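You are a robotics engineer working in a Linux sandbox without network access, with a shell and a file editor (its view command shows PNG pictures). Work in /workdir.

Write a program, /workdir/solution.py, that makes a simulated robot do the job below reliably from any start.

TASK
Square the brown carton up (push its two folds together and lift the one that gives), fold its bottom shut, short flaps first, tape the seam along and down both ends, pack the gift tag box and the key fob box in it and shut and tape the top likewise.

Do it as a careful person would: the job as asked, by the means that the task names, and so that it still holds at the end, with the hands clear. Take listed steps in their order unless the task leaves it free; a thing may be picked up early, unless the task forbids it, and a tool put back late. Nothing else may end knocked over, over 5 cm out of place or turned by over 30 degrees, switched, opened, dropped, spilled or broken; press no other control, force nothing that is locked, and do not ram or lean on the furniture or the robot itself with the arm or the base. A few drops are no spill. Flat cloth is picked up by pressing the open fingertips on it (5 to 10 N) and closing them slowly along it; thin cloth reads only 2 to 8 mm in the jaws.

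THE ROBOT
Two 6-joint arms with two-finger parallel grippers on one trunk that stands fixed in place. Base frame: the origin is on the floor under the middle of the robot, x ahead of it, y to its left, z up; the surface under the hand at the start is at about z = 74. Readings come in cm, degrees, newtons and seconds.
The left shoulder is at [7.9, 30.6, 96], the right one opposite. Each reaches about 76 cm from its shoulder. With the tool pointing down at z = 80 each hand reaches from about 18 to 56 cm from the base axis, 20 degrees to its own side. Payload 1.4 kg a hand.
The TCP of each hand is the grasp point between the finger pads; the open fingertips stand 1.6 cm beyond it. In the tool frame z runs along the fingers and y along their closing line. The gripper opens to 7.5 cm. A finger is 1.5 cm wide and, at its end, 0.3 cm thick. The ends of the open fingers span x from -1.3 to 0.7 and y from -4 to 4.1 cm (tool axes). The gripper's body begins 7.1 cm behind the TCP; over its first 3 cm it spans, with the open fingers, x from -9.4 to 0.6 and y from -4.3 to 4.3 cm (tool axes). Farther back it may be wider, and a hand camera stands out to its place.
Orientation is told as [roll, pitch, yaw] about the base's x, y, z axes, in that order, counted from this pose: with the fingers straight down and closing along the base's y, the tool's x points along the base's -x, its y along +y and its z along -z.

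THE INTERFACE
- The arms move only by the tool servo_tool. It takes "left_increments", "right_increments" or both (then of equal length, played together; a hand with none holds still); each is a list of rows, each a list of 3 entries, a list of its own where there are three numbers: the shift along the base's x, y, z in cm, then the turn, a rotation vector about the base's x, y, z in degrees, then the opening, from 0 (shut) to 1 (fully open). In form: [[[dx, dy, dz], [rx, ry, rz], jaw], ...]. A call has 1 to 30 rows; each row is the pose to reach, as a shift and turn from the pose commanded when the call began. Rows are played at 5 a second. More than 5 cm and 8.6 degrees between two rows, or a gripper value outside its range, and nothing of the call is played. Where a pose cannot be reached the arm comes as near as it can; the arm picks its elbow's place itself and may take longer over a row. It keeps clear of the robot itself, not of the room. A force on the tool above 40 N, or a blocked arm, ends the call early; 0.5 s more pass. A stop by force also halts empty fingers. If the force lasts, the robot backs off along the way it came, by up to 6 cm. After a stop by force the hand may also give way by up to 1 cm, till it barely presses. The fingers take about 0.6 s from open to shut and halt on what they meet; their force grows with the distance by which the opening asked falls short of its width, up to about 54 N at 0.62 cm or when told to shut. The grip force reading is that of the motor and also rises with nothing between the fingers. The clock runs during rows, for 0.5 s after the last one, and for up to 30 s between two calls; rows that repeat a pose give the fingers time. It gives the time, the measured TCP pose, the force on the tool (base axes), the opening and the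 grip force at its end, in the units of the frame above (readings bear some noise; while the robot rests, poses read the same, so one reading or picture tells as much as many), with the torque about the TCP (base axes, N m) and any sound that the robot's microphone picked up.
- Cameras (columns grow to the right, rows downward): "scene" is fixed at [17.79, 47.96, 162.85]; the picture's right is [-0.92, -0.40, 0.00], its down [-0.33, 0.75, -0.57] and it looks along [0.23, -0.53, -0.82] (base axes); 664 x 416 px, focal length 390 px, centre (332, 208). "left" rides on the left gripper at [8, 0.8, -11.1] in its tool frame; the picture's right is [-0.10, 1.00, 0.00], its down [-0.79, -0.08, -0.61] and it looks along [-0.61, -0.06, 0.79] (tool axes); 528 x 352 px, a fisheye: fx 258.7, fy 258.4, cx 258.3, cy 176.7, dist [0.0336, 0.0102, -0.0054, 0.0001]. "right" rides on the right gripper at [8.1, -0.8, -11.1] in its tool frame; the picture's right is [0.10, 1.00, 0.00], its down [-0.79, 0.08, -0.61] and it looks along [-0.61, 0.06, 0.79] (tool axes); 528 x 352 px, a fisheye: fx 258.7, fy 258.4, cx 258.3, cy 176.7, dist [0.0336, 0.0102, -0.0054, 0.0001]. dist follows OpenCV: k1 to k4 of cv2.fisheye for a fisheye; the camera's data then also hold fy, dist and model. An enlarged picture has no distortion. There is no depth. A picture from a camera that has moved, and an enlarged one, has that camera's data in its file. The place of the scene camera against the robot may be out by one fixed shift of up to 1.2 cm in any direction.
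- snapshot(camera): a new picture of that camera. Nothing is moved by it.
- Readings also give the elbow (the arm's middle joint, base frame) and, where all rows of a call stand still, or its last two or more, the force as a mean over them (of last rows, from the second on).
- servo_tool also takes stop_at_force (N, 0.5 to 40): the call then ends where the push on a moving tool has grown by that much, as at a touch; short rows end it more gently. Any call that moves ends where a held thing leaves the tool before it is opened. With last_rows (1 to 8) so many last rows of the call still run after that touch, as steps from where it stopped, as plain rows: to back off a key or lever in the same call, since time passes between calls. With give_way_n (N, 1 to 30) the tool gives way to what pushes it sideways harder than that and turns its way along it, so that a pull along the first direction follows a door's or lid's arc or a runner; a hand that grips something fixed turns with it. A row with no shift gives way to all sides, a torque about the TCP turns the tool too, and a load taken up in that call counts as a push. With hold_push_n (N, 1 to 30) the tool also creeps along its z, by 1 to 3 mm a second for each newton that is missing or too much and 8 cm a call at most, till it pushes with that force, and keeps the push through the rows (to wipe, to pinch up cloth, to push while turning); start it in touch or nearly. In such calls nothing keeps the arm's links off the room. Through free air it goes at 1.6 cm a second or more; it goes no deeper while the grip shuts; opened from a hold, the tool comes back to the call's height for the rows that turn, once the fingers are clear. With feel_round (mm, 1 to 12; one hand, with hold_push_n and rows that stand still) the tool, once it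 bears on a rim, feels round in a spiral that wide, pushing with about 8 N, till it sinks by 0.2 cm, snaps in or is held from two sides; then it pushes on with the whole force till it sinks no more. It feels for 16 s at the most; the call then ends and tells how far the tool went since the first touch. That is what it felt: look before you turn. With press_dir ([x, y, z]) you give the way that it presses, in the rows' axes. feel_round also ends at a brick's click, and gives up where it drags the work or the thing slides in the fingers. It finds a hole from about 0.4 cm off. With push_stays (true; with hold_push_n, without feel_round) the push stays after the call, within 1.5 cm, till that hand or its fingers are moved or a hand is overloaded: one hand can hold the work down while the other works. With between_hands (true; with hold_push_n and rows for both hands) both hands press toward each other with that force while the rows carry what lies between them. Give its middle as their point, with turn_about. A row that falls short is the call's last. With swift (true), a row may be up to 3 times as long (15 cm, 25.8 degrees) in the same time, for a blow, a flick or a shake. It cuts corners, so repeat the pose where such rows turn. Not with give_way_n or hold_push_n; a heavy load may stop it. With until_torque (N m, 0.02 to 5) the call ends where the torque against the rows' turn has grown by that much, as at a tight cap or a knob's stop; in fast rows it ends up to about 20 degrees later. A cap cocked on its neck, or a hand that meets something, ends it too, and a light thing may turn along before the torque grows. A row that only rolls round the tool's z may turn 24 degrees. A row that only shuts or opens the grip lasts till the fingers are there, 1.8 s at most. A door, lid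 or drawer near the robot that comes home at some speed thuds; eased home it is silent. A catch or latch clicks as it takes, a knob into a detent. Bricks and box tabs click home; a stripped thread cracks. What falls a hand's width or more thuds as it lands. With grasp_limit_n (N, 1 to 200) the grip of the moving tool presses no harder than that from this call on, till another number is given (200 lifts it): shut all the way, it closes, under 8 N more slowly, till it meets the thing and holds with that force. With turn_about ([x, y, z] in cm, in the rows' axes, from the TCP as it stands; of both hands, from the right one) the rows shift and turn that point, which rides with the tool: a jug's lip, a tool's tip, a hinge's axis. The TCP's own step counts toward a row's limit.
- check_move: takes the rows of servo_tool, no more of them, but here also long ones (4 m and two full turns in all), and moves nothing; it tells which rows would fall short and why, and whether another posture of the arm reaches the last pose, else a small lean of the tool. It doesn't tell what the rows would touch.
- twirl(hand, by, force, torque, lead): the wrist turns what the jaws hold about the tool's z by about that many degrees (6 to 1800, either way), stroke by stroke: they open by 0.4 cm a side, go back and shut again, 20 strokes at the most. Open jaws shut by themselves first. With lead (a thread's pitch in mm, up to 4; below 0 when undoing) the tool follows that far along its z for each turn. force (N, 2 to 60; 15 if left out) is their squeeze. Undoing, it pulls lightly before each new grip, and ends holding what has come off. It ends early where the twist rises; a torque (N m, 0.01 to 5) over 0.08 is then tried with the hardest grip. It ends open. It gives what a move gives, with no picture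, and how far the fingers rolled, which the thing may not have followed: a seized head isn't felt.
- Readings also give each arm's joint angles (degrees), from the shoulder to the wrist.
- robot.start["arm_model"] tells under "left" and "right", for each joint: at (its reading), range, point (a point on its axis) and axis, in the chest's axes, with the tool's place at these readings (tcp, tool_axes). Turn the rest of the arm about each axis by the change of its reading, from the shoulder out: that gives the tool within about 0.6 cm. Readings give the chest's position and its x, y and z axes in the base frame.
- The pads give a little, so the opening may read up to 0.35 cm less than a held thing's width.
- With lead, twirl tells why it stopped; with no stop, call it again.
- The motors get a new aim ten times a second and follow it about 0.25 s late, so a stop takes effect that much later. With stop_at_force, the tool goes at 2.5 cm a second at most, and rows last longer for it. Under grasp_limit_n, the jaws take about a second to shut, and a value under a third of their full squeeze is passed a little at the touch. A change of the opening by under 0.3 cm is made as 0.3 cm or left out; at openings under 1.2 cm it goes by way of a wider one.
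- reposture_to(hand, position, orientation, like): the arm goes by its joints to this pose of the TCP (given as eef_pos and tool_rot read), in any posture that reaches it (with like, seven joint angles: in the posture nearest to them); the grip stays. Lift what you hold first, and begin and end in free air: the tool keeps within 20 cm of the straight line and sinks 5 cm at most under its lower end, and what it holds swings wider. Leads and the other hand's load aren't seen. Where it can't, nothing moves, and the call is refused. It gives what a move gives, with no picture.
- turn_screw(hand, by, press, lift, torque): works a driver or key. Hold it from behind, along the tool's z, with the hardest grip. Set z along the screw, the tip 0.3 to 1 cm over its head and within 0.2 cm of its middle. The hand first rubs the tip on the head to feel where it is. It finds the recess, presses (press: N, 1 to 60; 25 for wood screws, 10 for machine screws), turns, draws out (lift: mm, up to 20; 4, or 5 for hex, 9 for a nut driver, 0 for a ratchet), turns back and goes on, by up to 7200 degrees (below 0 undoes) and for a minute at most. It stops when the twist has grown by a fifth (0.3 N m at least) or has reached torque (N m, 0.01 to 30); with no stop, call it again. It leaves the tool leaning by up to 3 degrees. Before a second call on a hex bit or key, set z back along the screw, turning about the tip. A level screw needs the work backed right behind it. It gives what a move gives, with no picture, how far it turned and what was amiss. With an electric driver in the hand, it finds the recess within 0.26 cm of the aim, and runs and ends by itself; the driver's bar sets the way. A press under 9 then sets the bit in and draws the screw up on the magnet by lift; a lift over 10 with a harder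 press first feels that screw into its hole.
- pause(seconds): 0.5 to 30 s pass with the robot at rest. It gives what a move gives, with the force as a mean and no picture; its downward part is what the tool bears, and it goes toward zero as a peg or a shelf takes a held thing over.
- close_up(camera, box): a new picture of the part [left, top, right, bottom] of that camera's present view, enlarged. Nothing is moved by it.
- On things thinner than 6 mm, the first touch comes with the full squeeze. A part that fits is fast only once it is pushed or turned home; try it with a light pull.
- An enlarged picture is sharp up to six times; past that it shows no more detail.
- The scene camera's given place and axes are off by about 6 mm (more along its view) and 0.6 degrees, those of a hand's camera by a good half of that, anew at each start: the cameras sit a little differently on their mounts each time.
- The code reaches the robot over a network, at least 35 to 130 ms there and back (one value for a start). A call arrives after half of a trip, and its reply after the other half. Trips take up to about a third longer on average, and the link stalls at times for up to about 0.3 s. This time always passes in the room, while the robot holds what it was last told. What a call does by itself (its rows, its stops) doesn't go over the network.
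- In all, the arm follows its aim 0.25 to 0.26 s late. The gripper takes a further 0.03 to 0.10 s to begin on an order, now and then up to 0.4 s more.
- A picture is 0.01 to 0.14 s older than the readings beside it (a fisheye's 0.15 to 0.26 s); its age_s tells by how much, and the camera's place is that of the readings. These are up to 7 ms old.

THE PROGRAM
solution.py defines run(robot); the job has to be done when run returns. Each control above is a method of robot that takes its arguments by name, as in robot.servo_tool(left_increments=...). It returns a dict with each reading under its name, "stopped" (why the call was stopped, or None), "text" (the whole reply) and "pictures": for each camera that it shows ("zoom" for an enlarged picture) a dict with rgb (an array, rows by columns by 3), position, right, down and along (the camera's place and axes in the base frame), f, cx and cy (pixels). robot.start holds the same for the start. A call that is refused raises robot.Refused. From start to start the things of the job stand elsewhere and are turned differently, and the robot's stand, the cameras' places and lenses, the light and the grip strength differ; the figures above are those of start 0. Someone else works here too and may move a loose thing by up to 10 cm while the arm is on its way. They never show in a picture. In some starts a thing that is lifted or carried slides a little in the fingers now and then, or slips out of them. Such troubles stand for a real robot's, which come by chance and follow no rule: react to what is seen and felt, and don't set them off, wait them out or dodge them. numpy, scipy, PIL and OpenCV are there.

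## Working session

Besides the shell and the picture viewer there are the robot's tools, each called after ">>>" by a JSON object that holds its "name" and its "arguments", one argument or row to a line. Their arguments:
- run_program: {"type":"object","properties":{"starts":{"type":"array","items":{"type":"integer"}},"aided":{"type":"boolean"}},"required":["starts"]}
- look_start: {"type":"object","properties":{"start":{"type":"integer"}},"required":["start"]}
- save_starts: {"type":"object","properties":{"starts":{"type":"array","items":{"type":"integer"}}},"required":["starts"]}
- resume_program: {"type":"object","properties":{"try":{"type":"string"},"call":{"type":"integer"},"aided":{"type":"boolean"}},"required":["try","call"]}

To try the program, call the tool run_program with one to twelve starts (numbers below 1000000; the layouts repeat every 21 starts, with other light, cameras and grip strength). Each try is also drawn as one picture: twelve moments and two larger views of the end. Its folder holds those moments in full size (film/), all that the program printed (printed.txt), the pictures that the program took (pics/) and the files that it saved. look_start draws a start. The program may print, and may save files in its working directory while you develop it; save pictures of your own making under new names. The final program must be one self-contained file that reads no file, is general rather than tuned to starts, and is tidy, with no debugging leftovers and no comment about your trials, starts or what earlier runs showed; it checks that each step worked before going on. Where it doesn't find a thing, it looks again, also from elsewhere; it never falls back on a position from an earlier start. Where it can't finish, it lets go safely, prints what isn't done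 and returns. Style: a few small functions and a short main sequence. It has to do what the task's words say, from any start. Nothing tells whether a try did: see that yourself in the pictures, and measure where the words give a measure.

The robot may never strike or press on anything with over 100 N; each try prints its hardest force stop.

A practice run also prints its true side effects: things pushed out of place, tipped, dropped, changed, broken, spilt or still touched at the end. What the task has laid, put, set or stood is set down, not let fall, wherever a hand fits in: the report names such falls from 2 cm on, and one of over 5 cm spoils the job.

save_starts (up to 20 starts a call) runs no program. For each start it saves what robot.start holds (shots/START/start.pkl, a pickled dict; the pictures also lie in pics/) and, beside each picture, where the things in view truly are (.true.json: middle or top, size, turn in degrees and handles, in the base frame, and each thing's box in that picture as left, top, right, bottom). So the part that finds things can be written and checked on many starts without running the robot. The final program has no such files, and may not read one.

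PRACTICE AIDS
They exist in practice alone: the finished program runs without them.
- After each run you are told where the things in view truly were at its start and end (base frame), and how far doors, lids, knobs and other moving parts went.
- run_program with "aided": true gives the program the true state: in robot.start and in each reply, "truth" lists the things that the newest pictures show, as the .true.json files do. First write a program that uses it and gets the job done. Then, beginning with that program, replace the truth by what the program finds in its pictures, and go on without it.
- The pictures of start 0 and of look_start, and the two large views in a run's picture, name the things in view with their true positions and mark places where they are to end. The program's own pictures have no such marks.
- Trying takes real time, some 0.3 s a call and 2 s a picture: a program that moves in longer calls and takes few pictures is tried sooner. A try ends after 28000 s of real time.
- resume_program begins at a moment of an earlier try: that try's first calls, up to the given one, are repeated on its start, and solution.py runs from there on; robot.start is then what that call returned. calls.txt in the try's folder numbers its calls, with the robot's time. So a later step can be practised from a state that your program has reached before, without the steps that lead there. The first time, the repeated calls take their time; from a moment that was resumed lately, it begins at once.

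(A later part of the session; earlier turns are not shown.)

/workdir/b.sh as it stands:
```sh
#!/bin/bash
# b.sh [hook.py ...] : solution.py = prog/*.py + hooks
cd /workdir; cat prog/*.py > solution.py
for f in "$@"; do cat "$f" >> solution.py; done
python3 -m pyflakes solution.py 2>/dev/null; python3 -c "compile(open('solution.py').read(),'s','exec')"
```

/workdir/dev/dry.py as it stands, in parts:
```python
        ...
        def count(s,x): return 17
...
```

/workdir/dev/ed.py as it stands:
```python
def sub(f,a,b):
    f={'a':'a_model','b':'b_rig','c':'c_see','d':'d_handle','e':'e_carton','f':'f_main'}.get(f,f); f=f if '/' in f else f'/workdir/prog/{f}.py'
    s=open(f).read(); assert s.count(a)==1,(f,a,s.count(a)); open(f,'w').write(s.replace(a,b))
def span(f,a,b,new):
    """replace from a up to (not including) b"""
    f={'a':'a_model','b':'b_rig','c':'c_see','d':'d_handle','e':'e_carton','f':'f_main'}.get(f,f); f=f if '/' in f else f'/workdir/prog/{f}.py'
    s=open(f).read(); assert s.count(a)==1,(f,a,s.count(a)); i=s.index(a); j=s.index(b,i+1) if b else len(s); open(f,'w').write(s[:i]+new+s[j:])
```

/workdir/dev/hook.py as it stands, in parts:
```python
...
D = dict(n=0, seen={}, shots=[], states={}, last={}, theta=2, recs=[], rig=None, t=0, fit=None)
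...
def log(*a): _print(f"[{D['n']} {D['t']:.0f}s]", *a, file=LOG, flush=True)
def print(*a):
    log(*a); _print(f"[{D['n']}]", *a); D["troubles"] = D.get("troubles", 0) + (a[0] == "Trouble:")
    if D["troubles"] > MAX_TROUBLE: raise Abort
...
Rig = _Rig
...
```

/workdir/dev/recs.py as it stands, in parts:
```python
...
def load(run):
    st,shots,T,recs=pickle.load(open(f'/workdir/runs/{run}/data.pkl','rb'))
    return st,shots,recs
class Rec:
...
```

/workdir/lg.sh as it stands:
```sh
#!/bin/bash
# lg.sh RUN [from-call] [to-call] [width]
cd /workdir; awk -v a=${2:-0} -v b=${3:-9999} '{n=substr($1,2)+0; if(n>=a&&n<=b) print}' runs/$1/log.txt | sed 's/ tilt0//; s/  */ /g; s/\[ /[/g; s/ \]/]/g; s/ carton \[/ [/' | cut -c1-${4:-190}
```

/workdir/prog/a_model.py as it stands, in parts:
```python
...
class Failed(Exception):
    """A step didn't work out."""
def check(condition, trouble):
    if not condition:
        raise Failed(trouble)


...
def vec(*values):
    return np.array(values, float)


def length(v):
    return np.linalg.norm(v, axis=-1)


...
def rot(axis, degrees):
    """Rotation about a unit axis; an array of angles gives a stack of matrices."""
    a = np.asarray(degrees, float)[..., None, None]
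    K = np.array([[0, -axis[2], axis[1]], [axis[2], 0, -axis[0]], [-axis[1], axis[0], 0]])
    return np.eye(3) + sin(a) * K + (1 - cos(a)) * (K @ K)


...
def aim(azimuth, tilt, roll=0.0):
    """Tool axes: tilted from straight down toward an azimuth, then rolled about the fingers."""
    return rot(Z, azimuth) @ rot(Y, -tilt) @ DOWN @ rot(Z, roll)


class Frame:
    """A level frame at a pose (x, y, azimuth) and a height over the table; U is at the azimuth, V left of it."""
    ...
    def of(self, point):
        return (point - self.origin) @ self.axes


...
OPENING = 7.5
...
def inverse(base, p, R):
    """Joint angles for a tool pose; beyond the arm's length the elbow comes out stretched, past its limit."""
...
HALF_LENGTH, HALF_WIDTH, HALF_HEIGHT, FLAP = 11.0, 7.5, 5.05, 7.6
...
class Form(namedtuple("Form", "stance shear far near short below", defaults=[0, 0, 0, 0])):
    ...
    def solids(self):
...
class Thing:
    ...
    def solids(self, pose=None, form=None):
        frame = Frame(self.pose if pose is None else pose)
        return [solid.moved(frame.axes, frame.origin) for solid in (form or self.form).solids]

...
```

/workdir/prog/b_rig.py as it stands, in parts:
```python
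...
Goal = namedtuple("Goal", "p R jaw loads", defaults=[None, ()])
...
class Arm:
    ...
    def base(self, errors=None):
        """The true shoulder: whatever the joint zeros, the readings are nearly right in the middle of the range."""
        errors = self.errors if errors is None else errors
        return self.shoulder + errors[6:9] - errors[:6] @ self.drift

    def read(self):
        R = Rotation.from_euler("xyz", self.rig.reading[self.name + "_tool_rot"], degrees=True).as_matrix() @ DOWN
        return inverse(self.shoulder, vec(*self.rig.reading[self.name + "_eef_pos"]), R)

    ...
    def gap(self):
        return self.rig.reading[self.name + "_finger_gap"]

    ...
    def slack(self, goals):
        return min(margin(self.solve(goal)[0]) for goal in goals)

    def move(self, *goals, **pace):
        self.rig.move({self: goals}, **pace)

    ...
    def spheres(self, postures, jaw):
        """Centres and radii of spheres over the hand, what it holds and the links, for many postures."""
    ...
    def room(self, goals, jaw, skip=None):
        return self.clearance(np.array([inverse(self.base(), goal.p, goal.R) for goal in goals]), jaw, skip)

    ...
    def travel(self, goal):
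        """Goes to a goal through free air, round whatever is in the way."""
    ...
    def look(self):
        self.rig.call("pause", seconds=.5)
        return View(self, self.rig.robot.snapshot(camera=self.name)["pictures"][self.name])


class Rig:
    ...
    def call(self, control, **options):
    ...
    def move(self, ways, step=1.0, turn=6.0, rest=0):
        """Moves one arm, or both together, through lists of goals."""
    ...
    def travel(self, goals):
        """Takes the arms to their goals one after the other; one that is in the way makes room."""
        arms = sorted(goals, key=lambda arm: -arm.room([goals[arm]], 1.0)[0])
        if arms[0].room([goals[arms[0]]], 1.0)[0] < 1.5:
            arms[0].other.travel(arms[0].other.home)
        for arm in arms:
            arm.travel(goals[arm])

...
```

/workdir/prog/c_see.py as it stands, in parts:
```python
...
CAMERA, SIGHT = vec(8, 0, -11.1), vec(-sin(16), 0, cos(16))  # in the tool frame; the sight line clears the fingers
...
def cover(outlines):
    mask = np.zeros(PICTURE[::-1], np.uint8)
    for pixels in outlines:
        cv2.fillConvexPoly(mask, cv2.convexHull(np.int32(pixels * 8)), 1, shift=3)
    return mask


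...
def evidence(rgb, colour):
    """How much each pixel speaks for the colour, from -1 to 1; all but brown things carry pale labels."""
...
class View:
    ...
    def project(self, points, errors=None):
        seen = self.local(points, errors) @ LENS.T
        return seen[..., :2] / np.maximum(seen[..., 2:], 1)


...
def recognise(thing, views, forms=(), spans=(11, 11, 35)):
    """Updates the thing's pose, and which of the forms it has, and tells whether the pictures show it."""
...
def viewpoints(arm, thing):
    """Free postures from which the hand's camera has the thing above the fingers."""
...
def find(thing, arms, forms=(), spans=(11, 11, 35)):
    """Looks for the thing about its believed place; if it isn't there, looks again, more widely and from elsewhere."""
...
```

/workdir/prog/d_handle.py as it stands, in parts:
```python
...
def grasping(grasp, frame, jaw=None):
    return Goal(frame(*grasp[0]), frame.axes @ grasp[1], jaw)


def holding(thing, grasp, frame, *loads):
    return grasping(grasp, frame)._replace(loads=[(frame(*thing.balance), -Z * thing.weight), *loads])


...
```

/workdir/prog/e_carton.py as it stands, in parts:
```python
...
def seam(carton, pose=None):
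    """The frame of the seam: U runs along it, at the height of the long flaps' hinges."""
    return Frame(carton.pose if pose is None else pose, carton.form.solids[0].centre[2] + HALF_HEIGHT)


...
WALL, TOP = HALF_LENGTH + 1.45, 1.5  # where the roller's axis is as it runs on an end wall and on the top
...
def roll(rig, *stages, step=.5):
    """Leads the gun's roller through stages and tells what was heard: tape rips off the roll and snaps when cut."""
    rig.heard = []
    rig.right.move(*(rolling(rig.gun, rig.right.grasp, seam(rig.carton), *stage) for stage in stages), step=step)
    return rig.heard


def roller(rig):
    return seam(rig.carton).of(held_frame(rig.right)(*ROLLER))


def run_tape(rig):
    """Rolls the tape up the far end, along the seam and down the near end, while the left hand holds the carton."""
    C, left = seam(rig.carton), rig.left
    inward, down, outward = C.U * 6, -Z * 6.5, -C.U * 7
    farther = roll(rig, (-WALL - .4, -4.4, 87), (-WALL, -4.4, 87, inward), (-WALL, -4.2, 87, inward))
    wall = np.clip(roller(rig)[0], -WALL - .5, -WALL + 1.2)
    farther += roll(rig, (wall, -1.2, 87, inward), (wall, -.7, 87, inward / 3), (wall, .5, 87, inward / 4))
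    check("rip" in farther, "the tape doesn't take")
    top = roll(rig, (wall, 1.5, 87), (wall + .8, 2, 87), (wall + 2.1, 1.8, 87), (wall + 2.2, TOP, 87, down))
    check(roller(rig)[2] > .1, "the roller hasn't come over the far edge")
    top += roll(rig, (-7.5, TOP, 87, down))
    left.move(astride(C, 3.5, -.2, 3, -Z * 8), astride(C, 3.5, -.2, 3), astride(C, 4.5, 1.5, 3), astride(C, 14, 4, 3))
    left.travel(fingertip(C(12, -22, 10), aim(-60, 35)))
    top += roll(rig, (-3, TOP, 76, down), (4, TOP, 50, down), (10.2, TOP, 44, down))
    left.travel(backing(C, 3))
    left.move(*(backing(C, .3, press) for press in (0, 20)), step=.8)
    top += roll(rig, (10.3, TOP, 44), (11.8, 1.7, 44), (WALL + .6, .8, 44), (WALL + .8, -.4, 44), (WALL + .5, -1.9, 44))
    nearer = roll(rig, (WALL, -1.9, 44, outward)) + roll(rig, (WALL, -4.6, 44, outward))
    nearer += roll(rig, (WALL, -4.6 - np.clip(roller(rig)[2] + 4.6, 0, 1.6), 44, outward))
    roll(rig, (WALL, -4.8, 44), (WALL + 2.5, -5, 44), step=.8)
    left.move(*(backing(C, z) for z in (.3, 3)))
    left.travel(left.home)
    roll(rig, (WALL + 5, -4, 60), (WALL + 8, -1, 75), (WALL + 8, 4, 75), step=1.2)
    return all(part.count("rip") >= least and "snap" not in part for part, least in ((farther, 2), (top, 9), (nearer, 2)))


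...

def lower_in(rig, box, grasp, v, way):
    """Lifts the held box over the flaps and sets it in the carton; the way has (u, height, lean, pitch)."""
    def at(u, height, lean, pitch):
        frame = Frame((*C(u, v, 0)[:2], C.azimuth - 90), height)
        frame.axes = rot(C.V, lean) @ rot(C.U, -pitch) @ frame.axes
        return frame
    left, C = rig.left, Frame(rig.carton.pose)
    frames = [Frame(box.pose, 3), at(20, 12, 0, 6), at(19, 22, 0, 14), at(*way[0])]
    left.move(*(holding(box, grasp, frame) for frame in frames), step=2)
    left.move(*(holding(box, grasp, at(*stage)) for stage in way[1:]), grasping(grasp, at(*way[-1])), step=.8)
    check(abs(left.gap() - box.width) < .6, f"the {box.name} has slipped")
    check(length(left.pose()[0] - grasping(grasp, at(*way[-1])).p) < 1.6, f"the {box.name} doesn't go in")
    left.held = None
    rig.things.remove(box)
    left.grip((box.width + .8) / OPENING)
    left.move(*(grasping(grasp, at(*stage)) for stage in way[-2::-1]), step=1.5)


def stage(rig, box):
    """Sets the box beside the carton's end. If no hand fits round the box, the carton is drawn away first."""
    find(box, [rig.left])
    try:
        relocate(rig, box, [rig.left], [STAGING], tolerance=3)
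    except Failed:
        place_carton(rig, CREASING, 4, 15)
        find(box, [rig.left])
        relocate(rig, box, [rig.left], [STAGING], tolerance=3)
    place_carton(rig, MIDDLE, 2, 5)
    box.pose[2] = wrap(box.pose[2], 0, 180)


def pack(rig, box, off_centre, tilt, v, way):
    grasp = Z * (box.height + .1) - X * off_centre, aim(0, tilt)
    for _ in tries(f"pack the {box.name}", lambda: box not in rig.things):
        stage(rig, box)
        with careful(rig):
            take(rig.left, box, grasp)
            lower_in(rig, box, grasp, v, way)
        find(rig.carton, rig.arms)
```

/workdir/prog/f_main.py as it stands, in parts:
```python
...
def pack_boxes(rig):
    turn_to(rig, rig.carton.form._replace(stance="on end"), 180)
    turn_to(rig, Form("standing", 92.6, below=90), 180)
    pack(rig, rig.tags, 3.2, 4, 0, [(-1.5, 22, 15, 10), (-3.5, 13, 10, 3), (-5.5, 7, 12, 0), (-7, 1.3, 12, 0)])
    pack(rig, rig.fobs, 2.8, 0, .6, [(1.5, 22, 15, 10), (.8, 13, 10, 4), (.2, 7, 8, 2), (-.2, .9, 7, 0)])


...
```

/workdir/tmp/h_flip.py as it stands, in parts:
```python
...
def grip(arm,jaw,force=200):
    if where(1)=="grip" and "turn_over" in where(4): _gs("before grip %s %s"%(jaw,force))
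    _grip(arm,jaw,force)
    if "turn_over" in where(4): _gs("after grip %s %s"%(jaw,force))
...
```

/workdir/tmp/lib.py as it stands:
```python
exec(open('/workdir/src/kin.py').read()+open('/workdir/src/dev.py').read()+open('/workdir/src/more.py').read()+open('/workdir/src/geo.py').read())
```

```bash
cd /workdir && cat prog/b_rig.py
```

```text
# ---------------------------------------------------------------- moving

# A true tool pose; loads are the (point, force) pairs that act on the hand there.
Goal = namedtuple("Goal", "p R jaw loads", defaults=[None, ()])


def fingertip(tip, R, jaw=0.0, push=NONE):
    return Goal(tip - R @ TIP, R, jaw, [(tip, -push)])


class Arm:
    """One arm: its calibration, what it was last told and what it holds."""

    def __init__(self, rig, name, side):
        self.rig, self.name, self.side = rig, name, side
        self.shoulder = vec(6, 30 * side, 96)
        self.home = Goal(vec(25, 22 * side, 111), aim(-45 * side, 40), 1.0)
        self.errors = np.zeros(15)  # joint zeros, tool shift, camera shift, camera turn
        self.order, self.give = self.read(), np.zeros(6)  # the commanded angles, and how far loads bend them
        self.jaw, self.held, self.grasp, self.casts, self.adrift = 1.0, None, None, [], False
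        middle = vec(35, 25 * side, 90)
        self.drift = np.radians(levers(self.shoulder, inverse(self.shoulder, middle, DOWN), middle))
        camera, (p, R, _, _) = rig.reading["pictures"][name], forward(self.shoulder, self.order)
        self.mount = R.T @ (camera["position"] - p), R.T @ camera_axes(camera)

    @property
    def other(self):
        return self.rig.arms[self.side > 0]

    def base(self, errors=None):
        """The true shoulder: whatever the joint zeros, the readings are nearly right in the middle of the range."""
        errors = self.errors if errors is None else errors
        return self.shoulder + errors[6:9] - errors[:6] @ self.drift

    def read(self):
        R = Rotation.from_euler("xyz", self.rig.reading[self.name + "_tool_rot"], degrees=True).as_matrix() @ DOWN
        return inverse(self.shoulder, vec(*self.rig.reading[self.name + "_eef_pos"]), R)

    def anchor(self):
        """A call that ended early leaves the commanded pose unknown; this sets it anew, once there is room."""
        p, R = forward(self.shoulder, self.order)[:2]
        with suppress(self.rig.robot.Refused):
            self.rig.robot.reposture_to(hand=self.name, position=p.tolist(),
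                                        orientation=Rotation.from_matrix(R @ DOWN).as_euler("xyz", degrees=True).tolist(),
                                        like=list(self.rig.reading[self.name + "_joint angles"]))
            self.adrift = False

    def joints(self):
        return self.read() + self.errors[:6]

    def pose(self):
        return forward(self.base(), self.joints())[:2]

    def tip(self):
        p, R = self.pose()
        return p + R @ TIP

    def gap(self):
        return self.rig.reading[self.name + "_finger_gap"]

    def push(self, point, loads=()):
        """The force that the hand puts out at a point, beyond bearing the known loads."""
        base, q = self.base(), self.joints()
        torque = (self.order - self.read()) * STIFFNESS + sum(levers(base, q, at) @ force for at, force in loads)
        return np.linalg.lstsq(levers(base, q, point) / FRICTION[:, None], torque / FRICTION, rcond=None)[0]

    def solve(self, goal):
        """The command for a goal, and how far the goal's loads bend the joints."""
        q = inverse(self.base(), goal.p, goal.R)
        give = sum((levers(self.base(), q, at) @ force for at, force in goal.loads), np.zeros(6)) / STIFFNESS
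        return q - give - self.errors[:6], give

    def slack(self, goals):
        return min(margin(self.solve(goal)[0]) for goal in goals)

    def move(self, *goals, **pace):
        self.rig.move({self: goals}, **pace)

    def grip(self, jaw, force=200):
        self.rig.play({self: [(self.order, jaw)]}, 1, 1, rest=4, grasp_limit_n=force)

    def spheres(self, postures, jaw):
        """Centres and radii of spheres over the hand, what it holds and the links, for many postures."""
        p, R, chain, _ = forward(self.base(), postures)
        load = [(solid.surface() - self.grasp[0]) @ self.grasp[1] for solid in self.held.form.solids] if self.held else []
        points = np.vstack(hand_parts(jaw) + load)
        links = [chain[i] + (chain[i + 1] - chain[i]) * t for i, n in ((1, 3), (2, 6), (3, 2))
                 for t in np.linspace(0, 1, n + 1)[1:]]
        centres = np.concatenate([p[:, None] + points @ R.transpose(0, 2, 1), np.stack(links, 1)], 1)
        return centres, np.r_[np.zeros(len(points)), np.full(len(links), 3.5)]

    def clearance(self, postures, jaw, skip=None):
        """For each posture, the least distance to the room, the things, the other arm and the shoulder."""
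        centres, radii = self.spheres(postures, jaw)
        things = [thing for thing in self.rig.things if thing not in (skip, self.held, self.other.held)]
        gaps = np.min([s.distance(centres) for s in ROOM + [s for thing in things for s in thing.solids()]], axis=0)
        points, sizes = self.other.spheres(self.other.joints()[None], self.other.jaw)
        apart = np.array([(cdist(row, points[0]) - sizes).min(1) for row in centres]) - 2.5
        own = np.where(radii, np.inf, length(centres - self.shoulder) - 5.5)
        return (np.min([gaps, apart, own], axis=0) - radii).min(1)

    def room(self, goals, jaw, skip=None):
        return self.clearance(np.array([inverse(self.base(), goal.p, goal.R) for goal in goals]), jaw, skip)

    def route(self, corners, jaw):
        """Postures along a route in joint space, and by how much it keeps clear of everything."""
        legs = [np.linspace(a, b, int(np.abs(b - a).max() / 3) + 2)[1:] for a, b in zip(corners, corners[1:])]
        postures = np.vstack([corners[0], *legs])
        gaps = self.clearance(postures, jaw)
        gone = np.r_[0, np.cumsum(length(np.diff(forward(NONE, postures)[0], axis=0)))]
        need = np.minimum(2.5, np.minimum(gaps[0] + gone / 6, gaps[-1] + (gone[-1] - gone) / 6) - .4)
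        return postures, (gaps - need).min()

    def detours(self, start, end):
        """Routes to try: straight, over the top, by way of home, then through random postures."""
        def raised(q, height):
            p, R, _, _ = forward(NONE, q)
            return np.clip(inverse(NONE, p + Z * height, R), LIMITS[:, 0] + 8, LIMITS[:, 1] - 8)
        yield [start, end]
        for height in (5, 10, 16):
            yield [start, raised((start + end) / 2, height), end]
            yield [start, raised(start, height), raised(end, height), end]
        yield [start, raised(start, 5), inverse(self.shoulder, *self.home[:2]), raised(end, 5), end]
        chance = np.random.default_rng(0)
        for spread in np.linspace(6, 30, 150):
            yield [start, *(raised(q + chance.normal(0, spread, 6), 6) for q in (start, end)), end]

    def travel(self, goal):
        """Goes to a goal through free air, round whatever is in the way."""
        (order, give), zeros = self.solve(goal), self.errors[:6]
        check(margin(order) >= 0, f"the {self.name} arm can't reach {goal.p.round()}")
        jaw, best = self.jaw if goal.jaw is None else goal.jaw, (None, -np.inf)
        for corners in self.detours(self.order + self.give + zeros, order + give + zeros):
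            best = max(best, self.route(corners, max(jaw, self.jaw)), key=lambda route: route[1])
            if best[1] >= 0:
                break
        check(best[1] > -1, f"the {self.name} arm has no free way to {goal.p.round()}")
        postures = best[0] - np.linspace(self.give, give, len(best[0])) - zeros
        self.give = give
        self.rig.play({self: [(q, jaw) for q in spaced(postures)]}, step=4.8, turn=8.4)

    def look(self):
        self.rig.call("pause", seconds=.5)
        return View(self, self.rig.robot.snapshot(camera=self.name)["pictures"][self.name])


class Rig:
    """The two arms and what is known of the things around them."""

    def __init__(self, robot):
        self.robot, self.reading, self.heard = robot, robot.start, []
        self.carton = Thing("brown carton", "brown", FLAT, (48, -22, -85))
        self.tags = Box("gift tag box", "green", (12.5, 5.2, 7.5), (50, 10, 0))
        self.fobs = Box("key fob box", "red", (11, 5, 6), (50, 10, 0))
        self.gun = Gun("tape gun", "blue", UPRIGHT, (43, -53, 0))
        self.gun_home = self.gun.pose
        self.things = [self.carton, self.tags, self.fobs, self.gun]
        self.arms = self.left, self.right = Arm(self, "left", 1), Arm(self, "right", -1)

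    def call(self, control, **options):
        try:
            self.reading = getattr(self.robot, control)(**options)
        except self.robot.Refused as refusal:
            self.reading = {**self.reading, "text": "", "stopped": str(refusal)}
        lines = self.reading["text"].splitlines()
        self.heard += [sound for line in lines if line.startswith("heard:") for sound in line[6:].strip().split(", ")]
        trouble = self.reading["stopped"] or next((line for line in lines if "out of reach" in line), None)
        for arm in self.arms if trouble else ():
            arm.order, arm.give, arm.adrift = arm.read(), np.zeros(6), True
        check(not trouble, trouble)

    def play(self, orders, step, turn, rest=0, **options):
        """Leads the arms together through lists of (joint command, jaw), on straight lines."""
        for arm in orders:
            if arm.adrift:
                arm.anchor()
        rows = {arm: [] for arm in orders}
        start = last = {arm: forward(arm.shoulder, arm.order)[:2] for arm in orders}
        for stage in zip(*orders.values()):
            ends = {arm: forward(arm.shoulder, q)[:2] for arm, (q, _) in zip(orders, stage)}
            legs = {arm: (p - last[arm][0], to_rotvec(R @ last[arm][1].T)) for arm, (p, R) in ends.items()}
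            count = int(max(max(length(d) / step, length(w) / turn) for d, w in legs.values())) + 1
            for arm, (_, jaw) in zip(orders, stage):
                arm.jaw = arm.jaw if jaw is None else jaw
                (p, R), (d, w) = last[arm], legs[arm]
                rows[arm] += [(p + d * t, from_rotvec(w * t) @ R, float(arm.jaw)) for t in np.arange(1, count + 1) / count]
            last = ends
        rows = {arm: way + way[-1:] * rest for arm, way in rows.items()}
        while any(rows.values()):
            count = min(min(30, within_half_turn(start[arm][1], way)) for arm, way in rows.items())
            for arm, way in rows.items():
                (p0, R0), rows[arm], start[arm] = start[arm], way[count:], way[count - 1][:2]
                options[arm.name + "_increments"] = [[(p - p0).tolist(), to_rotvec(R @ R0.T).tolist(), jaw]
                                                     for p, R, jaw in way[:count]]
                arm.order = inverse(arm.shoulder, *start[arm])
            self.call("servo_tool", **options)

    def move(self, ways, step=1.0, turn=6.0, rest=0):
        """Moves one arm, or both together, through lists of goals."""
        for arm, goals in ways.items():
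            check(arm.slack(goals) >= 0, f"the {arm.name} arm can't reach all of the way to {goals[-1].p.round()}")
        for arm, goals in ways.items():
            arm.give = arm.solve(goals[-1])[1]
        self.play({arm: [(arm.solve(goal)[0], goal.jaw) for goal in goals] for arm, goals in ways.items()},
                  step, turn, rest)

    def travel(self, goals):
        """Takes the arms to their goals one after the other; one that is in the way makes room."""
        arms = sorted(goals, key=lambda arm: -arm.room([goals[arm]], 1.0)[0])
        if arms[0].room([goals[arms[0]]], 1.0)[0] < 1.5:
            arms[0].other.travel(arms[0].other.home)
        for arm in arms:
            arm.travel(goals[arm])

    def both(self, goal, *stages, **pace):
        """Moves both arms through goal(arm, *stage) for each stage."""
        self.move({arm: [goal(arm, *stage) for stage in stages] for arm in self.arms}, **pace)


def within_half_turn(R0, rows):
    return next((i for i, row in enumerate(rows) if np.trace(row[1] @ R0.T) < -.9), len(rows))


def spaced(postures):
    """The same route with one posture for each row that the servo plays."""
    p, R, _, _ = forward(NONE, postures)
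    turns = length(to_rotvec(R[1:] @ R[:-1].transpose(0, 2, 1)))
    rows = np.r_[0, np.cumsum(np.maximum(length(np.diff(p, axis=0)) / 3.5, turns / 7.5) + 1e-6)]
    marks = np.linspace(0, rows[-1], int(rows[-1]) + 2)[1:]
    return np.column_stack([np.interp(marks, rows, q) for q in postures.T])
```

```bash
cd /workdir && cat dev/recs.py dev/ed.py rs.sh && cat > tmp/ins.py <<'EOF'
exec(open('/workdir/dev/recs.py').read())
ims=[]
for run in sys.argv[1:]:
    data=load(run)
    for i,rec in enumerate(data[2]):
        if not rec[7].startswith('find<pack'): continue
        r=Rec(data,i); recognise(r.thing,r.views,r.forms,*r.a,**r.k)
        rim=np.array([seam(r.thing)(u*10,v*6.5,FLAP) for u in (-1,1) for v in (-1,1)])
        out=[]
        for v in r.views:
            m=cover([v.project(rim)])
            out.append((v.arm.name[0],int((v.evidence['green']*m>0).sum()),int((v.evidence['red']*m>0).sum())))
        print(run,r.n,out)
        v=r.views[0]; im=np.uint8(np.clip(v.rgb,0,255)).copy(); cv2.polylines(im,[cv2.convexHull(np.int32(v.project(rim)))],True,(255,255,0)); ims.append(im[:,200:600])
W=5; ims+=[ims[0]*0]*(-len(ims)%W)
cv2.imwrite('/workdir/tmp/m.png',np.vstack([np.hstack(ims[i:i+W]) for i in range(0,len(ims),W)])[...,::-1])
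EOF
python3 tmp/ins.py 130_start33 130_start57 130_start52 130_start54 130_start48 130_start61 130_start63
```

```text
exec(open('/workdir/dev/lib.py').read())
_h=open('/workdir/dev/hook.py').read()
exec(_h[:_h.index('def where')])
def load(run):
    st,shots,T,recs=pickle.load(open(f'/workdir/runs/{run}/data.pkl','rb'))
    return st,shots,recs
class Rec:
    def __init__(s,data,i):
        st,shots,recs=data
        s.n,name,s.before,forms,idx,s.a,s.k,s.where=recs[i][:8]
        s.rig,s.views=views_of(st,[shots[j] for j in idx])
        s.thing=next(t for t in s.rig.things if t.name==name); s.thing.pose=s.before.copy()
        s.forms=[Form(*f) for f in forms]
        if s.forms: s.thing.form=s.forms[0]
        D['seen']={}
        for j in idx: D['seen'].update(shots[j][2]['seen'])
        s.true,s.info=true_pose(s.thing)
        s.tc=true_carton() if name=='brown carton' else None
        if s.true is not None: s.true[2]=wrap(s.true[2],s.before[2],180 if name!='tape gun' else 360)
def sub(f,a,b):
    f={'a':'a_model','b':'b_rig','c':'c_see','d':'d_handle','e':'e_carton','f':'f_main'}.get(f,f); f=f if '/' in f else f'/workdir/prog/{f}.py'
    s=open(f).read(); assert s.count(a)==1,(f,a,s.count(a)); open(f,'w').write(s.replace(a,b))
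def span(f,a,b,new):
    """replace from a up to (not including) b"""
    f={'a':'a_model','b':'b_rig','c':'c_see','d':'d_handle','e':'e_carton','f':'f_main'}.get(f,f); f=f if '/' in f else f'/workdir/prog/{f}.py'
    s=open(f).read(); assert s.count(a)==1,(f,a,s.count(a)); i=s.index(a); j=s.index(b,i+1) if b else len(s); open(f,'w').write(s[:i]+new+s[j:])
#!/bin/bash
# rs.sh RUN CALL 'python: ONLY = ...' : build for resume_program
cd /workdir; python3 - "$@" > tmp/_resume.py <<'P'
import sys,pickle
S=pickle.load(open(f'runs/{sys.argv[1]}/states.pkl','rb')); n=int(sys.argv[2])
a,b=pickle.loads(S[n-1]),pickle.loads(S.get(n,S[n-1])); b['n']=n
b['arms']=[(y[0],x[1],x[2],x[3],*y[4:]) for x,y in zip(a['arms'],b['arms'])]
print('RESUME =',repr(pickle.dumps(b))); print(sys.argv[3])
P
./b.sh dev/hook.py tmp/_resume.py
130_start33 416 [('l', 570, 0), ('r', 0, 9)]
130_start33 448 [('l', 1069, 0), ('r', 0, 0)]
130_start33 495 [('l', 727, 157), ('r', 0, 0)]
130_start57 410 [('l', 609, 0), ('r', 0, 6)]
130_start57 441 [('l', 689, 242), ('r', 0, 0)]
130_start52 422 [('l', 569, 0), ('r', 0, 11)]
130_start52 453 [('l', 737, 175), ('r', 0, 0)]
130_start54 413 [('l', 513, 0), ('r', 0, 11)]
130_start54 444 [('l', 564, 160), ('r', 0, 0)]
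130_start48 411 [('l', 475, 0), ('r', 0, 13)]
130_start48 442 [('l', 577, 141), ('r', 0, 0)]
130_start61 446 [('l', 540, 1), ('r', 0, 16)]
130_start61 477 [('l', 640, 155), ('r', 0, 0)]
130_start63 445 [('l', 537, 0), ('r', 0, 12)]
130_start63 479 [('l', 659, 144), ('r', 0, 0)]
```

View /workdir/tmp/m.png

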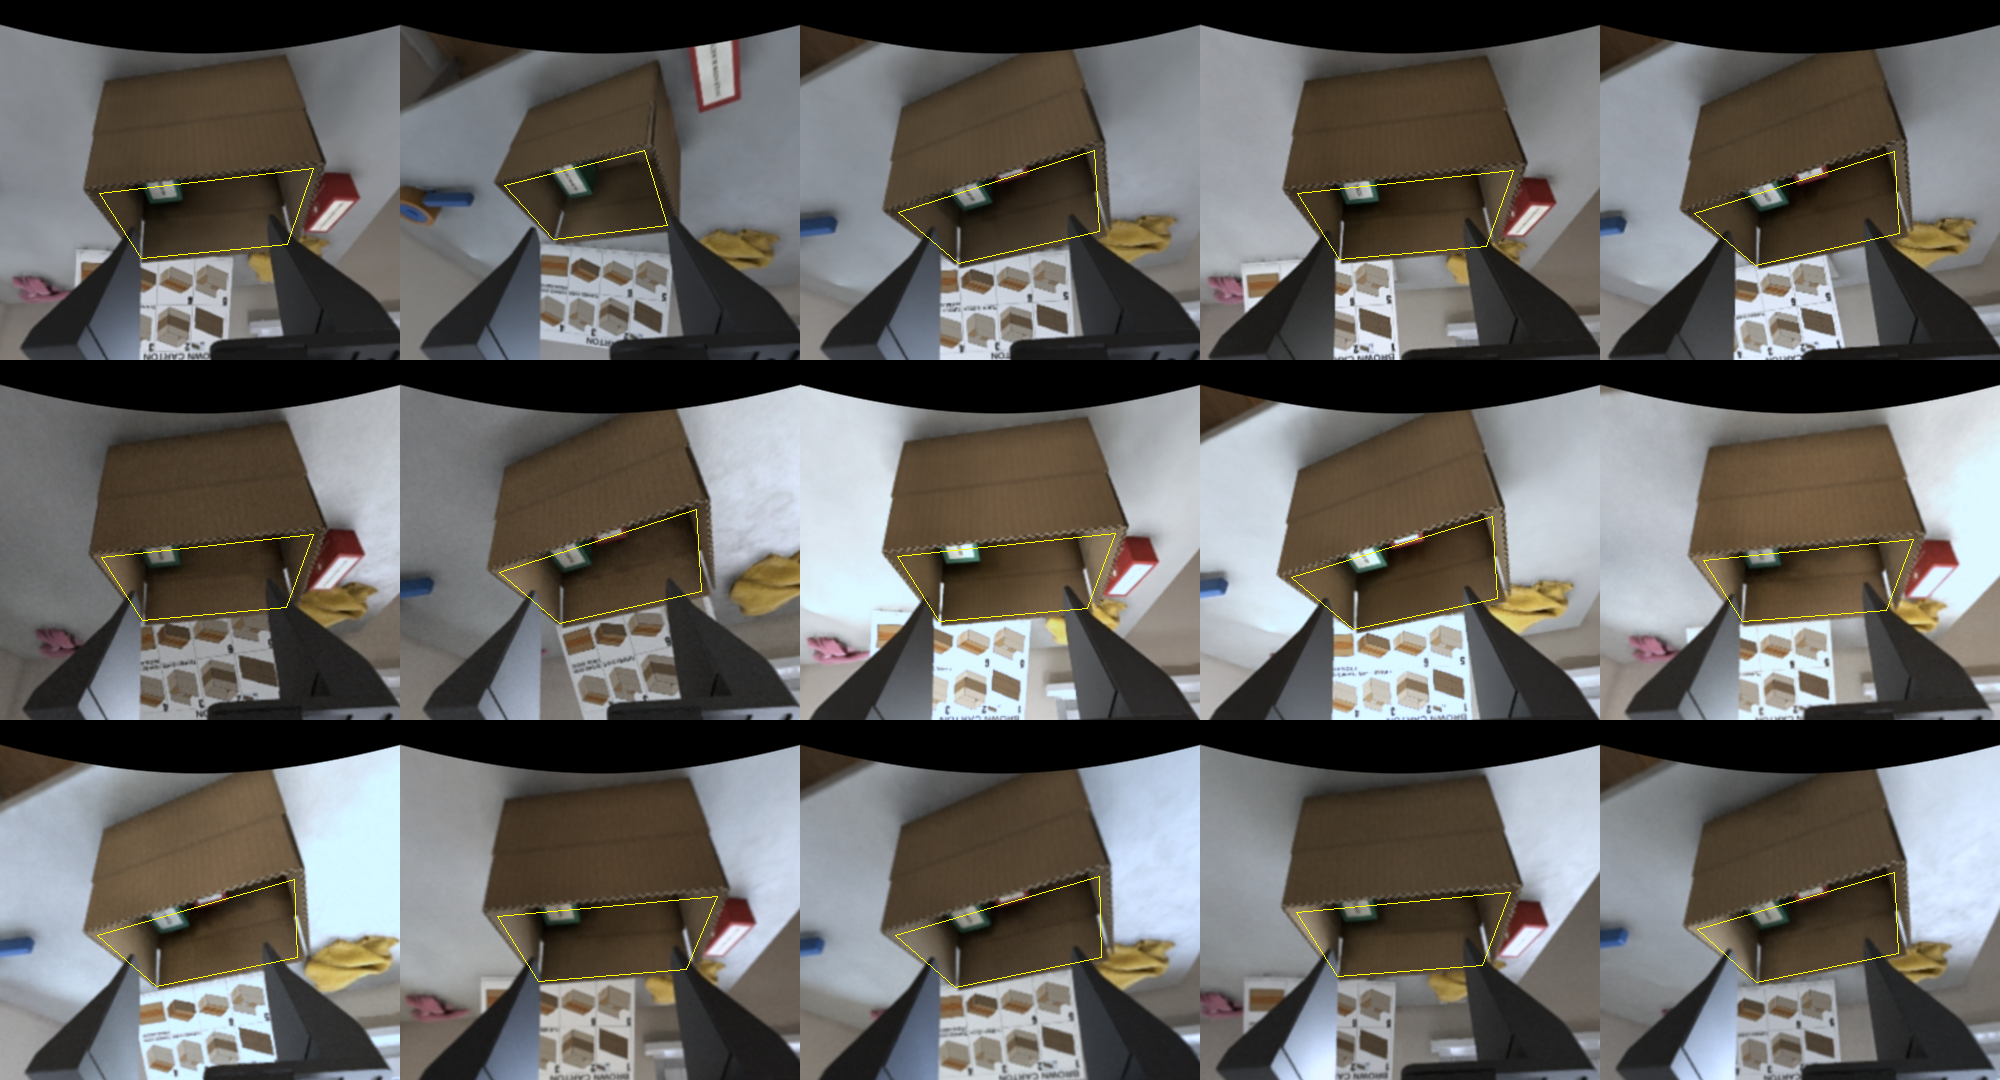

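```bash
cd /workdir && cp -r prog tmp/prog_130 && cat > tmp/e1.py <<'EOF'
exec(open('dev/ed.py').read())
span('e','def lower_in(rig','def stage(rig','''def lower_in(rig, box, grasp, v, way, sweep):
    """Lifts the held box over the flaps and sets it in the carton; the way has (u, height, lean, pitch).
    It comes down beside that way and sweeps across, which pushes a box that lies there out of its place."""
    def at(u, height, lean, pitch, aside=0):
        frame = Frame((*C(u + aside, v, 0)[:2], C.azimuth - 90), height + aside / 6)
        frame.axes = rot(C.V, lean) @ rot(C.U, -pitch) @ frame.axes
        return frame
    left, C = rig.left, Frame(rig.carton.pose)
    over = [Frame(box.pose, 3), at(20, 12, 0, 6), at(19, 22, 0, 14), at(*way[0], sweep)]
    down, seated = [*(at(*stage, sweep) for stage in way[1:]), at(*way[-1])], grasping(grasp, at(*way[-1]))
    left.move(*(holding(box, grasp, frame) for frame in over), step=2)
    left.move(*(holding(box, grasp, frame) for frame in down), seated, step=.8)
    check(abs(left.gap() - box.width) < .6, f"the {box.name} has slipped")
    check(length(left.pose()[0] - seated.p) < 1.6, f"the {box.name} doesn't go in")
    left.held = None
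    rig.things.remove(box)
    left.grip((box.width + .8) / OPENING)
    left.move(*(grasping(grasp, at(*stage)) for stage in way[-2::-1]), step=1.5)


def lies_inside(rig, box):
    """Whether the box's colour shows through the carton's open top, seen as steeply as can be."""
    rig.left.travel(min((goal for _, goal in viewpoints(rig.left, rig.carton)), key=lambda goal: Z @ goal.R @ SIGHT))
    view, C = rig.left.look(), seam(rig.carton)
    opening = cover([view.project(np.array([C(u, v, FLAP) for u in (-10, 10) for v in (-6.5, 6.5)]))])
    return (view.evidence[box.colour] * opening > 0).sum() > 80


''')
sub('e','def pack(rig, box, off_centre, tilt, v, way):','def pack(rig, box, off_centre, tilt, v, sweep, way):')
sub('e','''            lower_in(rig, box, grasp, v, way)
        find(rig.carton, rig.arms)''','''            lower_in(rig, box, grasp, v, way, sweep)
        find(rig.carton, rig.arms)
        if box in rig.things and lies_inside(rig, box):
            rig.things.remove(box)''')
sub('f','pack(rig, rig.tags, 3.2, 4, 0, [','pack(rig, rig.tags, 3.2, 4, 0, 0, [')
sub('f','pack(rig, rig.fobs, 2.8, 0, .6, [','pack(rig, rig.fobs, 2.8, 0, .6, 3.2, [')
sub('e','''    nearer += roll(rig, (WALL, -4.6 - np.clip(roller(rig)[2] + 4.6, 0, 1.6), 44, outward))
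''','''    whole = "snap" not in farther + top + nearer
    nearer += roll(rig, (WALL, -4.6 - np.clip(roller(rig)[2] + 4.6, 0, 1.6), 44, outward))
''')
sub('e','''    return all(part.count("rip") >= least and "snap" not in part for part, least in ((farther, 2), (top, 9), (nearer, 2)))''',
'''    return whole and all(part.count("rip") >= least for part, least in ((farther, 2), (top, 9), (nearer, 2)))''')
EOF
python3 tmp/e1.py && ./b.sh && cat dev/lib.py | head -40 && cat > tmp/chk.py <<'EOF'
exec(open('/workdir/dev/recs.py').read())
data=load('130_start54')
i=[i for i,r in enumerate(data[2]) if r[7].startswith('find<pack')][0]
r=Rec(data,i); rig=r.rig; rig.things=[rig.carton]; left=rig.left
for pose in ([42.5,-1,90],[44,0.5,94],[41,-2.5,86]):
    rig.carton.pose=vec(*pose)
    g=min((goal for _, goal in viewpoints(rig.left, rig.carton)), key=lambda goal: Z @ goal.R @ SIGHT); print(g.p, g.R@SIGHT)
    C=Frame(rig.carton.pose)
    for box,off,tilt,v,way in ((rig.tags,3.2,4,0,[(-1.5, 22, 15, 10), (-3.5, 13, 10, 3), (-5.5, 7, 12, 0), (-7, 1.3, 12, 0)]),(rig.fobs,2.8,0,.6,[(1.5, 22, 15, 10), (.8, 13, 10, 4), (.2, 7, 8, 2), (-.2, .9, 7, 0)])):
        grasp = Z * (box.height + .1) - X * off, aim(0, tilt)
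        def at(u, height, lean, pitch, aside=0):
            frame = Frame((*C(u + aside, v, 0)[:2], C.azimuth - 90), height + aside / 6)
            frame.axes = rot(C.V, lean) @ rot(C.U, -pitch) @ frame.axes
            return frame
        for sw in (0,3.2,4) if box is rig.fobs else (0,):
            G=[grasping(grasp,at(*s,sw)) for s in np.vstack([np.linspace(a,b,3)[:2] for a,b in zip(way,way[1:])]+[way[-1]])]
            left.held=None; a=left.room(G,box.width/OPENING); left.held,left.grasp=box,grasp
            cs,_=left.spheres(np.array([inverse(left.base(),g.p,g.R) for g in G]),.7); S=rig.carton.solids()
            print(box.name,sw,'hand',a.round(1),'slack',[round(left.slack([g])) for g in G]); left.held=None
EOF
python3 tmp/chk.py
```

```text
import sys,runpy,os,time,pickle,glob,json; sys.path.insert(0,'/workdir/dev'); from mock import *
os.chdir('/workdir/tmp')
for _f in sorted(glob.glob('/workdir/prog/*.py')): exec(compile(open(_f).read(),_f,'exec'))
from PIL import Image
np.set_printoptions(precision=2,suppress=True,linewidth=170)
class Still:
    def __init__(s,start): s.start=start
def views_of(start,shots):
    rig=Rig(Still(start)); V=[]
    for h,pic,r in shots:
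        rig.reading=r
        if 'errors' in r: rig.left.errors,rig.right.errors=r['errors']
        V.append(View(getattr(rig,h),pic))
    return rig,V
def run_views(run):
    st,shots,T=pickle.load(open(f'/workdir/runs/{run}/data.pkl','rb'))[:3]
    return (*views_of(st,shots),T)
def sheet(ims,cols=4,scale=.5,out='/workdir/tmp/m.png'):
    ims=[cv2.resize(np.uint8(np.clip(i,0,255)),None,fx=scale,fy=scale,interpolation=cv2.INTER_AREA if scale<1 else cv2.INTER_CUBIC) for i in ims]
    ims+=[ims[0]*0]*(-len(ims)%cols)
    Image.fromarray(np.vstack([np.hstack(ims[i:i+cols]) for i in range(0,len(ims),cols)])).save(out)
def draw(v,things,w=4):
    im=np.ascontiguousarray(cv2.resize(np.uint8(np.clip(v.rgb,0,255)),None,fx=2,fy=2,interpolation=cv2.INTER_CUBIC))
    for t in things:
        S=shown(t)
        for p in outline(v,S)[1]: cv2.circle(im,tuple(np.int32((p*2+.5)*8)),14,(255,0,255),-1,shift=3)
        for p in match(v,t.colour,S,w).pixels: cv2.circle(im,tuple(np.int32((p*2+.5)*8)),12,(0,255,255),-1,shift=3)
    return im
def flat(pose): return Thing('carton','brown',FLAT,pose)
def true_flat(T):
    c=T['brown carton']; return vec(*(vec(*c['centre'])+rot(Z,c['yaw'])@X*7.5)[:2],c['yaw'])
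def true_box(T,n): return vec(*T[n]['centre'][:2],T[n]['yaw']+90)
def true_gun(T): g=T['blue tape gun']; return vec(*g['handles'][0][:2],g['yaw'])
[ 38.1  10.6 102.8] [ 0.3 -0.6 -0.8]
gift tag box 0 hand [9.  5.5 3.8 3.6 2.7 2.1 1.8] slack [19, 21, 21, 26, 29, 32, 33]
key fob box 0 hand [7.7 4.4 3.3 3.3 2.4 1.9 1. ] slack [20, 23, 25, 29, 32, 35, 38]
key fob box 3.2 hand [8.2 4.8 3.4 2.5 1.3 1.3 1.4] slack [20, 23, 26, 30, 33, 37, 40]
key fob box 4 hand [8.3 4.7 2.8 2.  0.8 0.5 0.6] slack [20, 23, 27, 30, 34, 37, 41]
[ 39.6  12.1 102.8] [ 0.3 -0.6 -0.8]
gift tag box 0 hand [9.  5.5 3.8 3.6 2.7 2.1 1.8] slack [19, 21, 21, 26, 29, 31, 32]
key fob box 0 hand [7.7 4.4 3.3 3.3 2.4 1.9 1. ] slack [20, 23, 25, 29, 32, 35, 38]
key fob box 3.2 hand [8.2 4.8 3.4 2.5 1.3 1.3 1.4] slack [20, 24, 27, 30, 34, 37, 41]
key fob box 4 hand [8.3 4.7 2.8 2.  0.8 0.5 0.6] slack [20, 24, 27, 31, 34, 38, 41]
[ 42.2   9.8 102.8] [-0.1 -0.6 -0.8]
gift tag box 0 hand [9.  5.5 3.8 3.6 2.7 2.1 1.8] slack [19, 21, 21, 26, 30, 32, 33]
key fob box 0 hand [7.7 4.4 3.3 3.3 2.4 1.9 1. ] slack [19, 23, 25, 29, 32, 35, 38]
key fob box 3.2 hand [8.2 4.8 3.4 2.5 1.3 1.3 1.4] slack [19, 23, 26, 30, 33, 37, 40]
key fob box 4 hand [8.3 4.7 2.8 2.  0.8 0.5 0.6] slack [19, 23, 26, 30, 33, 37, 41]
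```

```bash
cd /workdir && cat > tmp/e2.py <<'EOF'
exec(open('dev/ed.py').read())
span('e','def lies_inside(rig','def stage(rig','''def lies_inside(rig, box):
    """Whether the box's colour shows through the carton's open top."""
    C = seam(rig.carton)
    rig.left.travel(Goal(C(0, 0, FLAP + 10), aim(-30, 18), 1.0))
    view, rim = rig.left.look(), np.array([C(u, v, FLAP) for u in (-10, 10) for v in (-6.5, 6.5)])
    return (view.evidence[box.colour] * cover([view.project(rim)]) > 0).sum() > 150


''')
sub('f','pack(rig, rig.fobs, 2.8, 0, .6, 3.2, [','pack(rig, rig.fobs, 2.8, 0, .6, 3, [')
EOF
python3 tmp/e2.py && cat > tmp/chk2.py <<'EOF'
exec(open('/workdir/dev/recs.py').read())
data=load('130_start54')
i=[i for i,r in enumerate(data[2]) if r[7].startswith('find<pack')][0]
r=Rec(data,i); rig=r.rig; rig.things=[rig.carton]; left=rig.left
for pose in ([42.5,-1,90],[46,-5,94],[38,3,86]):
    rig.carton.pose=vec(*pose); C=seam(rig.carton); g=Goal(C(0, 0, FLAP + 10), aim(-30, 18), 1.0); print(left.slack([g]), left.room([g],1))
EOF
python3 tmp/chk2.py; grep -n "lower_in" runs/130_start54/log.txt | cut -c1-100; ./lg.sh 130_start54 385 420 | cut -c1-120
```

```text
-11.616560005014769 [9.3]
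-20.805207193542905 [6.7]
17.431793169800258 [10.2]
111:[404 739s]   lower_in l miss[ 0.3 -0.1  0.3] [42.6 -1.3 91.1] z79.2 tilt0 th87 FB90 BB90 LB92
112:[405 746s]   lower_in l miss[0.3 0.  0.7] [42.6 -1.3 91. ] z79.2 tilt0 th87 FB90 BB90 LB90
113:[407 752s]   lower_in l miss[ 0.1 -0.2 -0.2] [42.6 -1.3 91.1] z79.2 tilt0 th87 FB90 BB90 LB90
119:[435 798s]   lower_in l miss[0.3 0.  0.2] [42.6 -1.3 91.1] z79.2 tilt0 th87 FB90 BB90 LB90
120:[436 804s]   lower_in l miss[ 0.1  0.  -0. ] [42.6 -1.3 91.1] z79.2 tilt0 th87 FB90 BB90 LB90
121:[438 810s]   lower_in l miss[ 0.2 -0.2 -0.3] [42.6 -1.3 91.1] z79.2 tilt0 th87 FB90 BB90 LB90
[387 707s] confirm<take_flap #38 213/0.88 d0.1 st93,1,1,3 [44.8 -2. 179.] err [-0.1 -0.3 -0.2] z79.2 th87 FB90 RB92 BB90
[390 716s] drag_by_flap l miss[0.3 -0.1 0.4] [42.6 -1.3 91.1] z79.5 tilt1 th87 FB90 RB92 BB90 LB92
[398 725s] find<place_carton #39 282/0.87 d0.6 st93,-4,-2,-3 [42.8 -1.6 90.3] err [0.2 -0.3 -0.7] z79.2 th87 FB90 BB90 L
[401 729s] confirm<take #40 85/1.00 d0.2 tag [42.9 20.5 -0.2] err [0. -0.1 -1.2] z77.7
[404 739s] lower_in l miss[0.3 -0.1 0.3] [42.6 -1.3 91.1] z79.2 th87 FB90 BB90 LB92
[405 746s] lower_in l miss[0.3 0. 0.7] [42.6 -1.3 91.] z79.2 th87 FB90 BB90 LB90
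[407 752s] lower_in l miss[0.1 -0.2 -0.2] [42.6 -1.3 91.1] z79.2 th87 FB90 BB90 LB90
[413 756s] find<pack #41 316/0.89 d0.1 st92,-3,1,-1 [42.7 -1.6 90.4] err [0.1 -0.3 -0.7] z79.2 th87 FB90 BB90 LB90
[416 759s] find<stage #42 41/0.89 d0.3 fob [60.4 21.5 169.] err [-0.1 -0. -0.] z77.0
```

```bash
cd /workdir && cat > tmp/chk2.py <<'EOF'
exec(open('/workdir/dev/recs.py').read())
data=load('130_start54')
i=[i for i,r in enumerate(data[2]) if r[7].startswith('find<pack')][0]
r=Rec(data,i); rig=r.rig; rig.things=[rig.carton]; left=rig.left
O=[]
for u,v,z,az,tilt in product((0,2,4,6),(0,2,4),(5,7,9),(-60,-45,-30,-15),(15,20,25)):
    S=[];Rm=[]
    for pose in ([42.5,-1,90],[45,-4,94]):
        rig.carton.pose=vec(*pose); C=seam(rig.carton); g=Goal(C(u, v, FLAP + z), aim(az, tilt), 1.0); S.append(left.slack([g])); Rm.append(left.room([g],1)[0])
    cam=C.of(g.p+g.R@CAMERA)
    hid=np.maximum(np.abs(cam[:2])-vec(11,7.5),0)/(cam[2]-FLAP)*12
    if min(S)>5 and min(Rm)>2.5: O.append((hid.max(),u,v,z,az,tilt,np.round(S),np.round(Rm,1),cam))
for o in sorted(O,key=lambda o:o[0])[:12]: print(*o)
EOF
python3 tmp/chk2.py
```

```text
0.0 0 0 5 -60 25 [32. 12.] [5.5 5.3] [10.7  5.2 19.3]
0.0 0 2 5 -60 20 [27.  6.] [4.  3.9] [10.2  7.  20.3]
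0.0 0 2 5 -60 25 [35. 21.] [4. 4.] [10.7  7.2 19.3]
0.0 0 2 7 -60 25 [30. 14.] [5.8 5.7] [10.7  7.2 21.3]
0.0 2 0 5 -45 20 [27.  8.] [5.8 5.7] [10.5  7.4 20.3]
0.2558916746428949 2 0 9 -45 25 [26.  7.] [8.8 8.7] [11.   7.8 23.3]
0.29330528072017625 2 0 7 -45 25 [32. 16.] [7.3 7.1] [11.   7.8 21.3]
0.2933052807201778 0 0 7 -45 25 [28.  6.] [7.3 7.1] [ 9.   7.8 21.3]
0.3435327855003894 2 0 5 -45 25 [36. 23.] [5.8 5.7] [11.   7.8 19.3]
0.34353278550039124 0 0 5 -45 25 [34. 15.] [5.8 5.7] [ 9.   7.8 19.3]
0.9545855624027642 2 2 7 -60 20 [23.  8.] [5.7 5.7] [12.2  7.  22.3]
1.0081423637085982 2 4 5 -60 15 [22. 11.] [3.3 3.3] [11.5  8.6 21.3]
```

```bash
cd /workdir && cat > tmp/e3.py <<'EOF'
exec(open('dev/ed.py').read())
sub('e','Goal(C(0, 0, FLAP + 10), aim(-30, 18), 1.0)','Goal(C(2, 0, FLAP + 7), aim(-45, 25), 1.0)')
EOF
python3 tmp/e3.py; cat > tmp/h_drop.py <<'EOF'


# test: let a box go on its way into the carton
_m2, _run2, _inside = Rig.move, run, lies_inside
CASES = [("gift", 0, 1.0), ("gift", 1, .3), ("gift", 1, .6), ("key", 0, 1.0), ("key", 1, .4), ("gift", 0, .82)]
def move2(rig, ways, *a, **k):
    if sys._getframe(2).f_code.co_name == "lower_in" and rig.left.held and D.get("case"):
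        name, part, share = D["case"]
        if rig.left.held.name.startswith(name) and (k["step"] < 1) == part:
            D["case"] = None; G = ways[rig.left]
            if part: G = G[:1] if share < .5 else G[:2]
            elif share < 1: G = [*G[:-1], G[-1]._replace(p=G[-2].p + (G[-1].p - G[-2].p) * .7)]
            _m2(rig, {rig.left: G}, *a, **k); rig.left.grip(1); rig.call("pause", seconds=1)
            log("DROPPED", name, part, share)
            rig.left.held.width += 10; h = rig.left.held
            D["fix"] = h
            raise Failed("test drop")
    return _m2(rig, ways, *a, **k)
Rig.move = move2
_let_go = let_go
def let_go(rig):
    _let_go(rig); h = D.pop("fix", None)
    if h: h.width -= 10
def lies_inside(rig, box):
    s = _inside(rig, box); log("inside", s, {k: (t["centre"], t["yaw"], t.get("tilt")) for k, t in D["seen"].items() if k.endswith("box")}); return s
def run(robot):
    import os
    D["case"] = CASES[int(abs(robot.start["left_eef_pos"][0]) * 100 + abs(robot.start["right_eef_pos"][1]) * 100 + .5) % 6]
    log(D["case"], os.getcwd()); _run2(robot)
EOF
./b.sh dev/hook.py tmp/h_drop.py; ls shots | tr '\n' ' '; python3 - <<'EOF'
import pickle,glob
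for d in sorted(glob.glob('/workdir/shots/*/start.pkl'),key=lambda d:int(d.split('/')[-2])):
    s=pickle.load(open(d,'rb')); print(d.split('/')[-2], int(abs(s["left_eef_pos"][0]) * 100 + abs(s["right_eef_pos"][1]) * 100 + .5) % 6, end=' | ')
EOF
```

```text
0 1 10 11 12 13 14 15 16 17 18 19 2 20 3 4 5 6 7 8 9 0 5 | 1 2 | 2 5 | 3 2 | 4 0 | 5 1 | 6 1 | 7 5 | 8 0 | 9 4 | 10 1 | 11 3 | 12 3 | 13 4 | 14 2 | 15 3 | 16 5 | 17 1 | 18 1 | 19 3 | 20 1 | 
```

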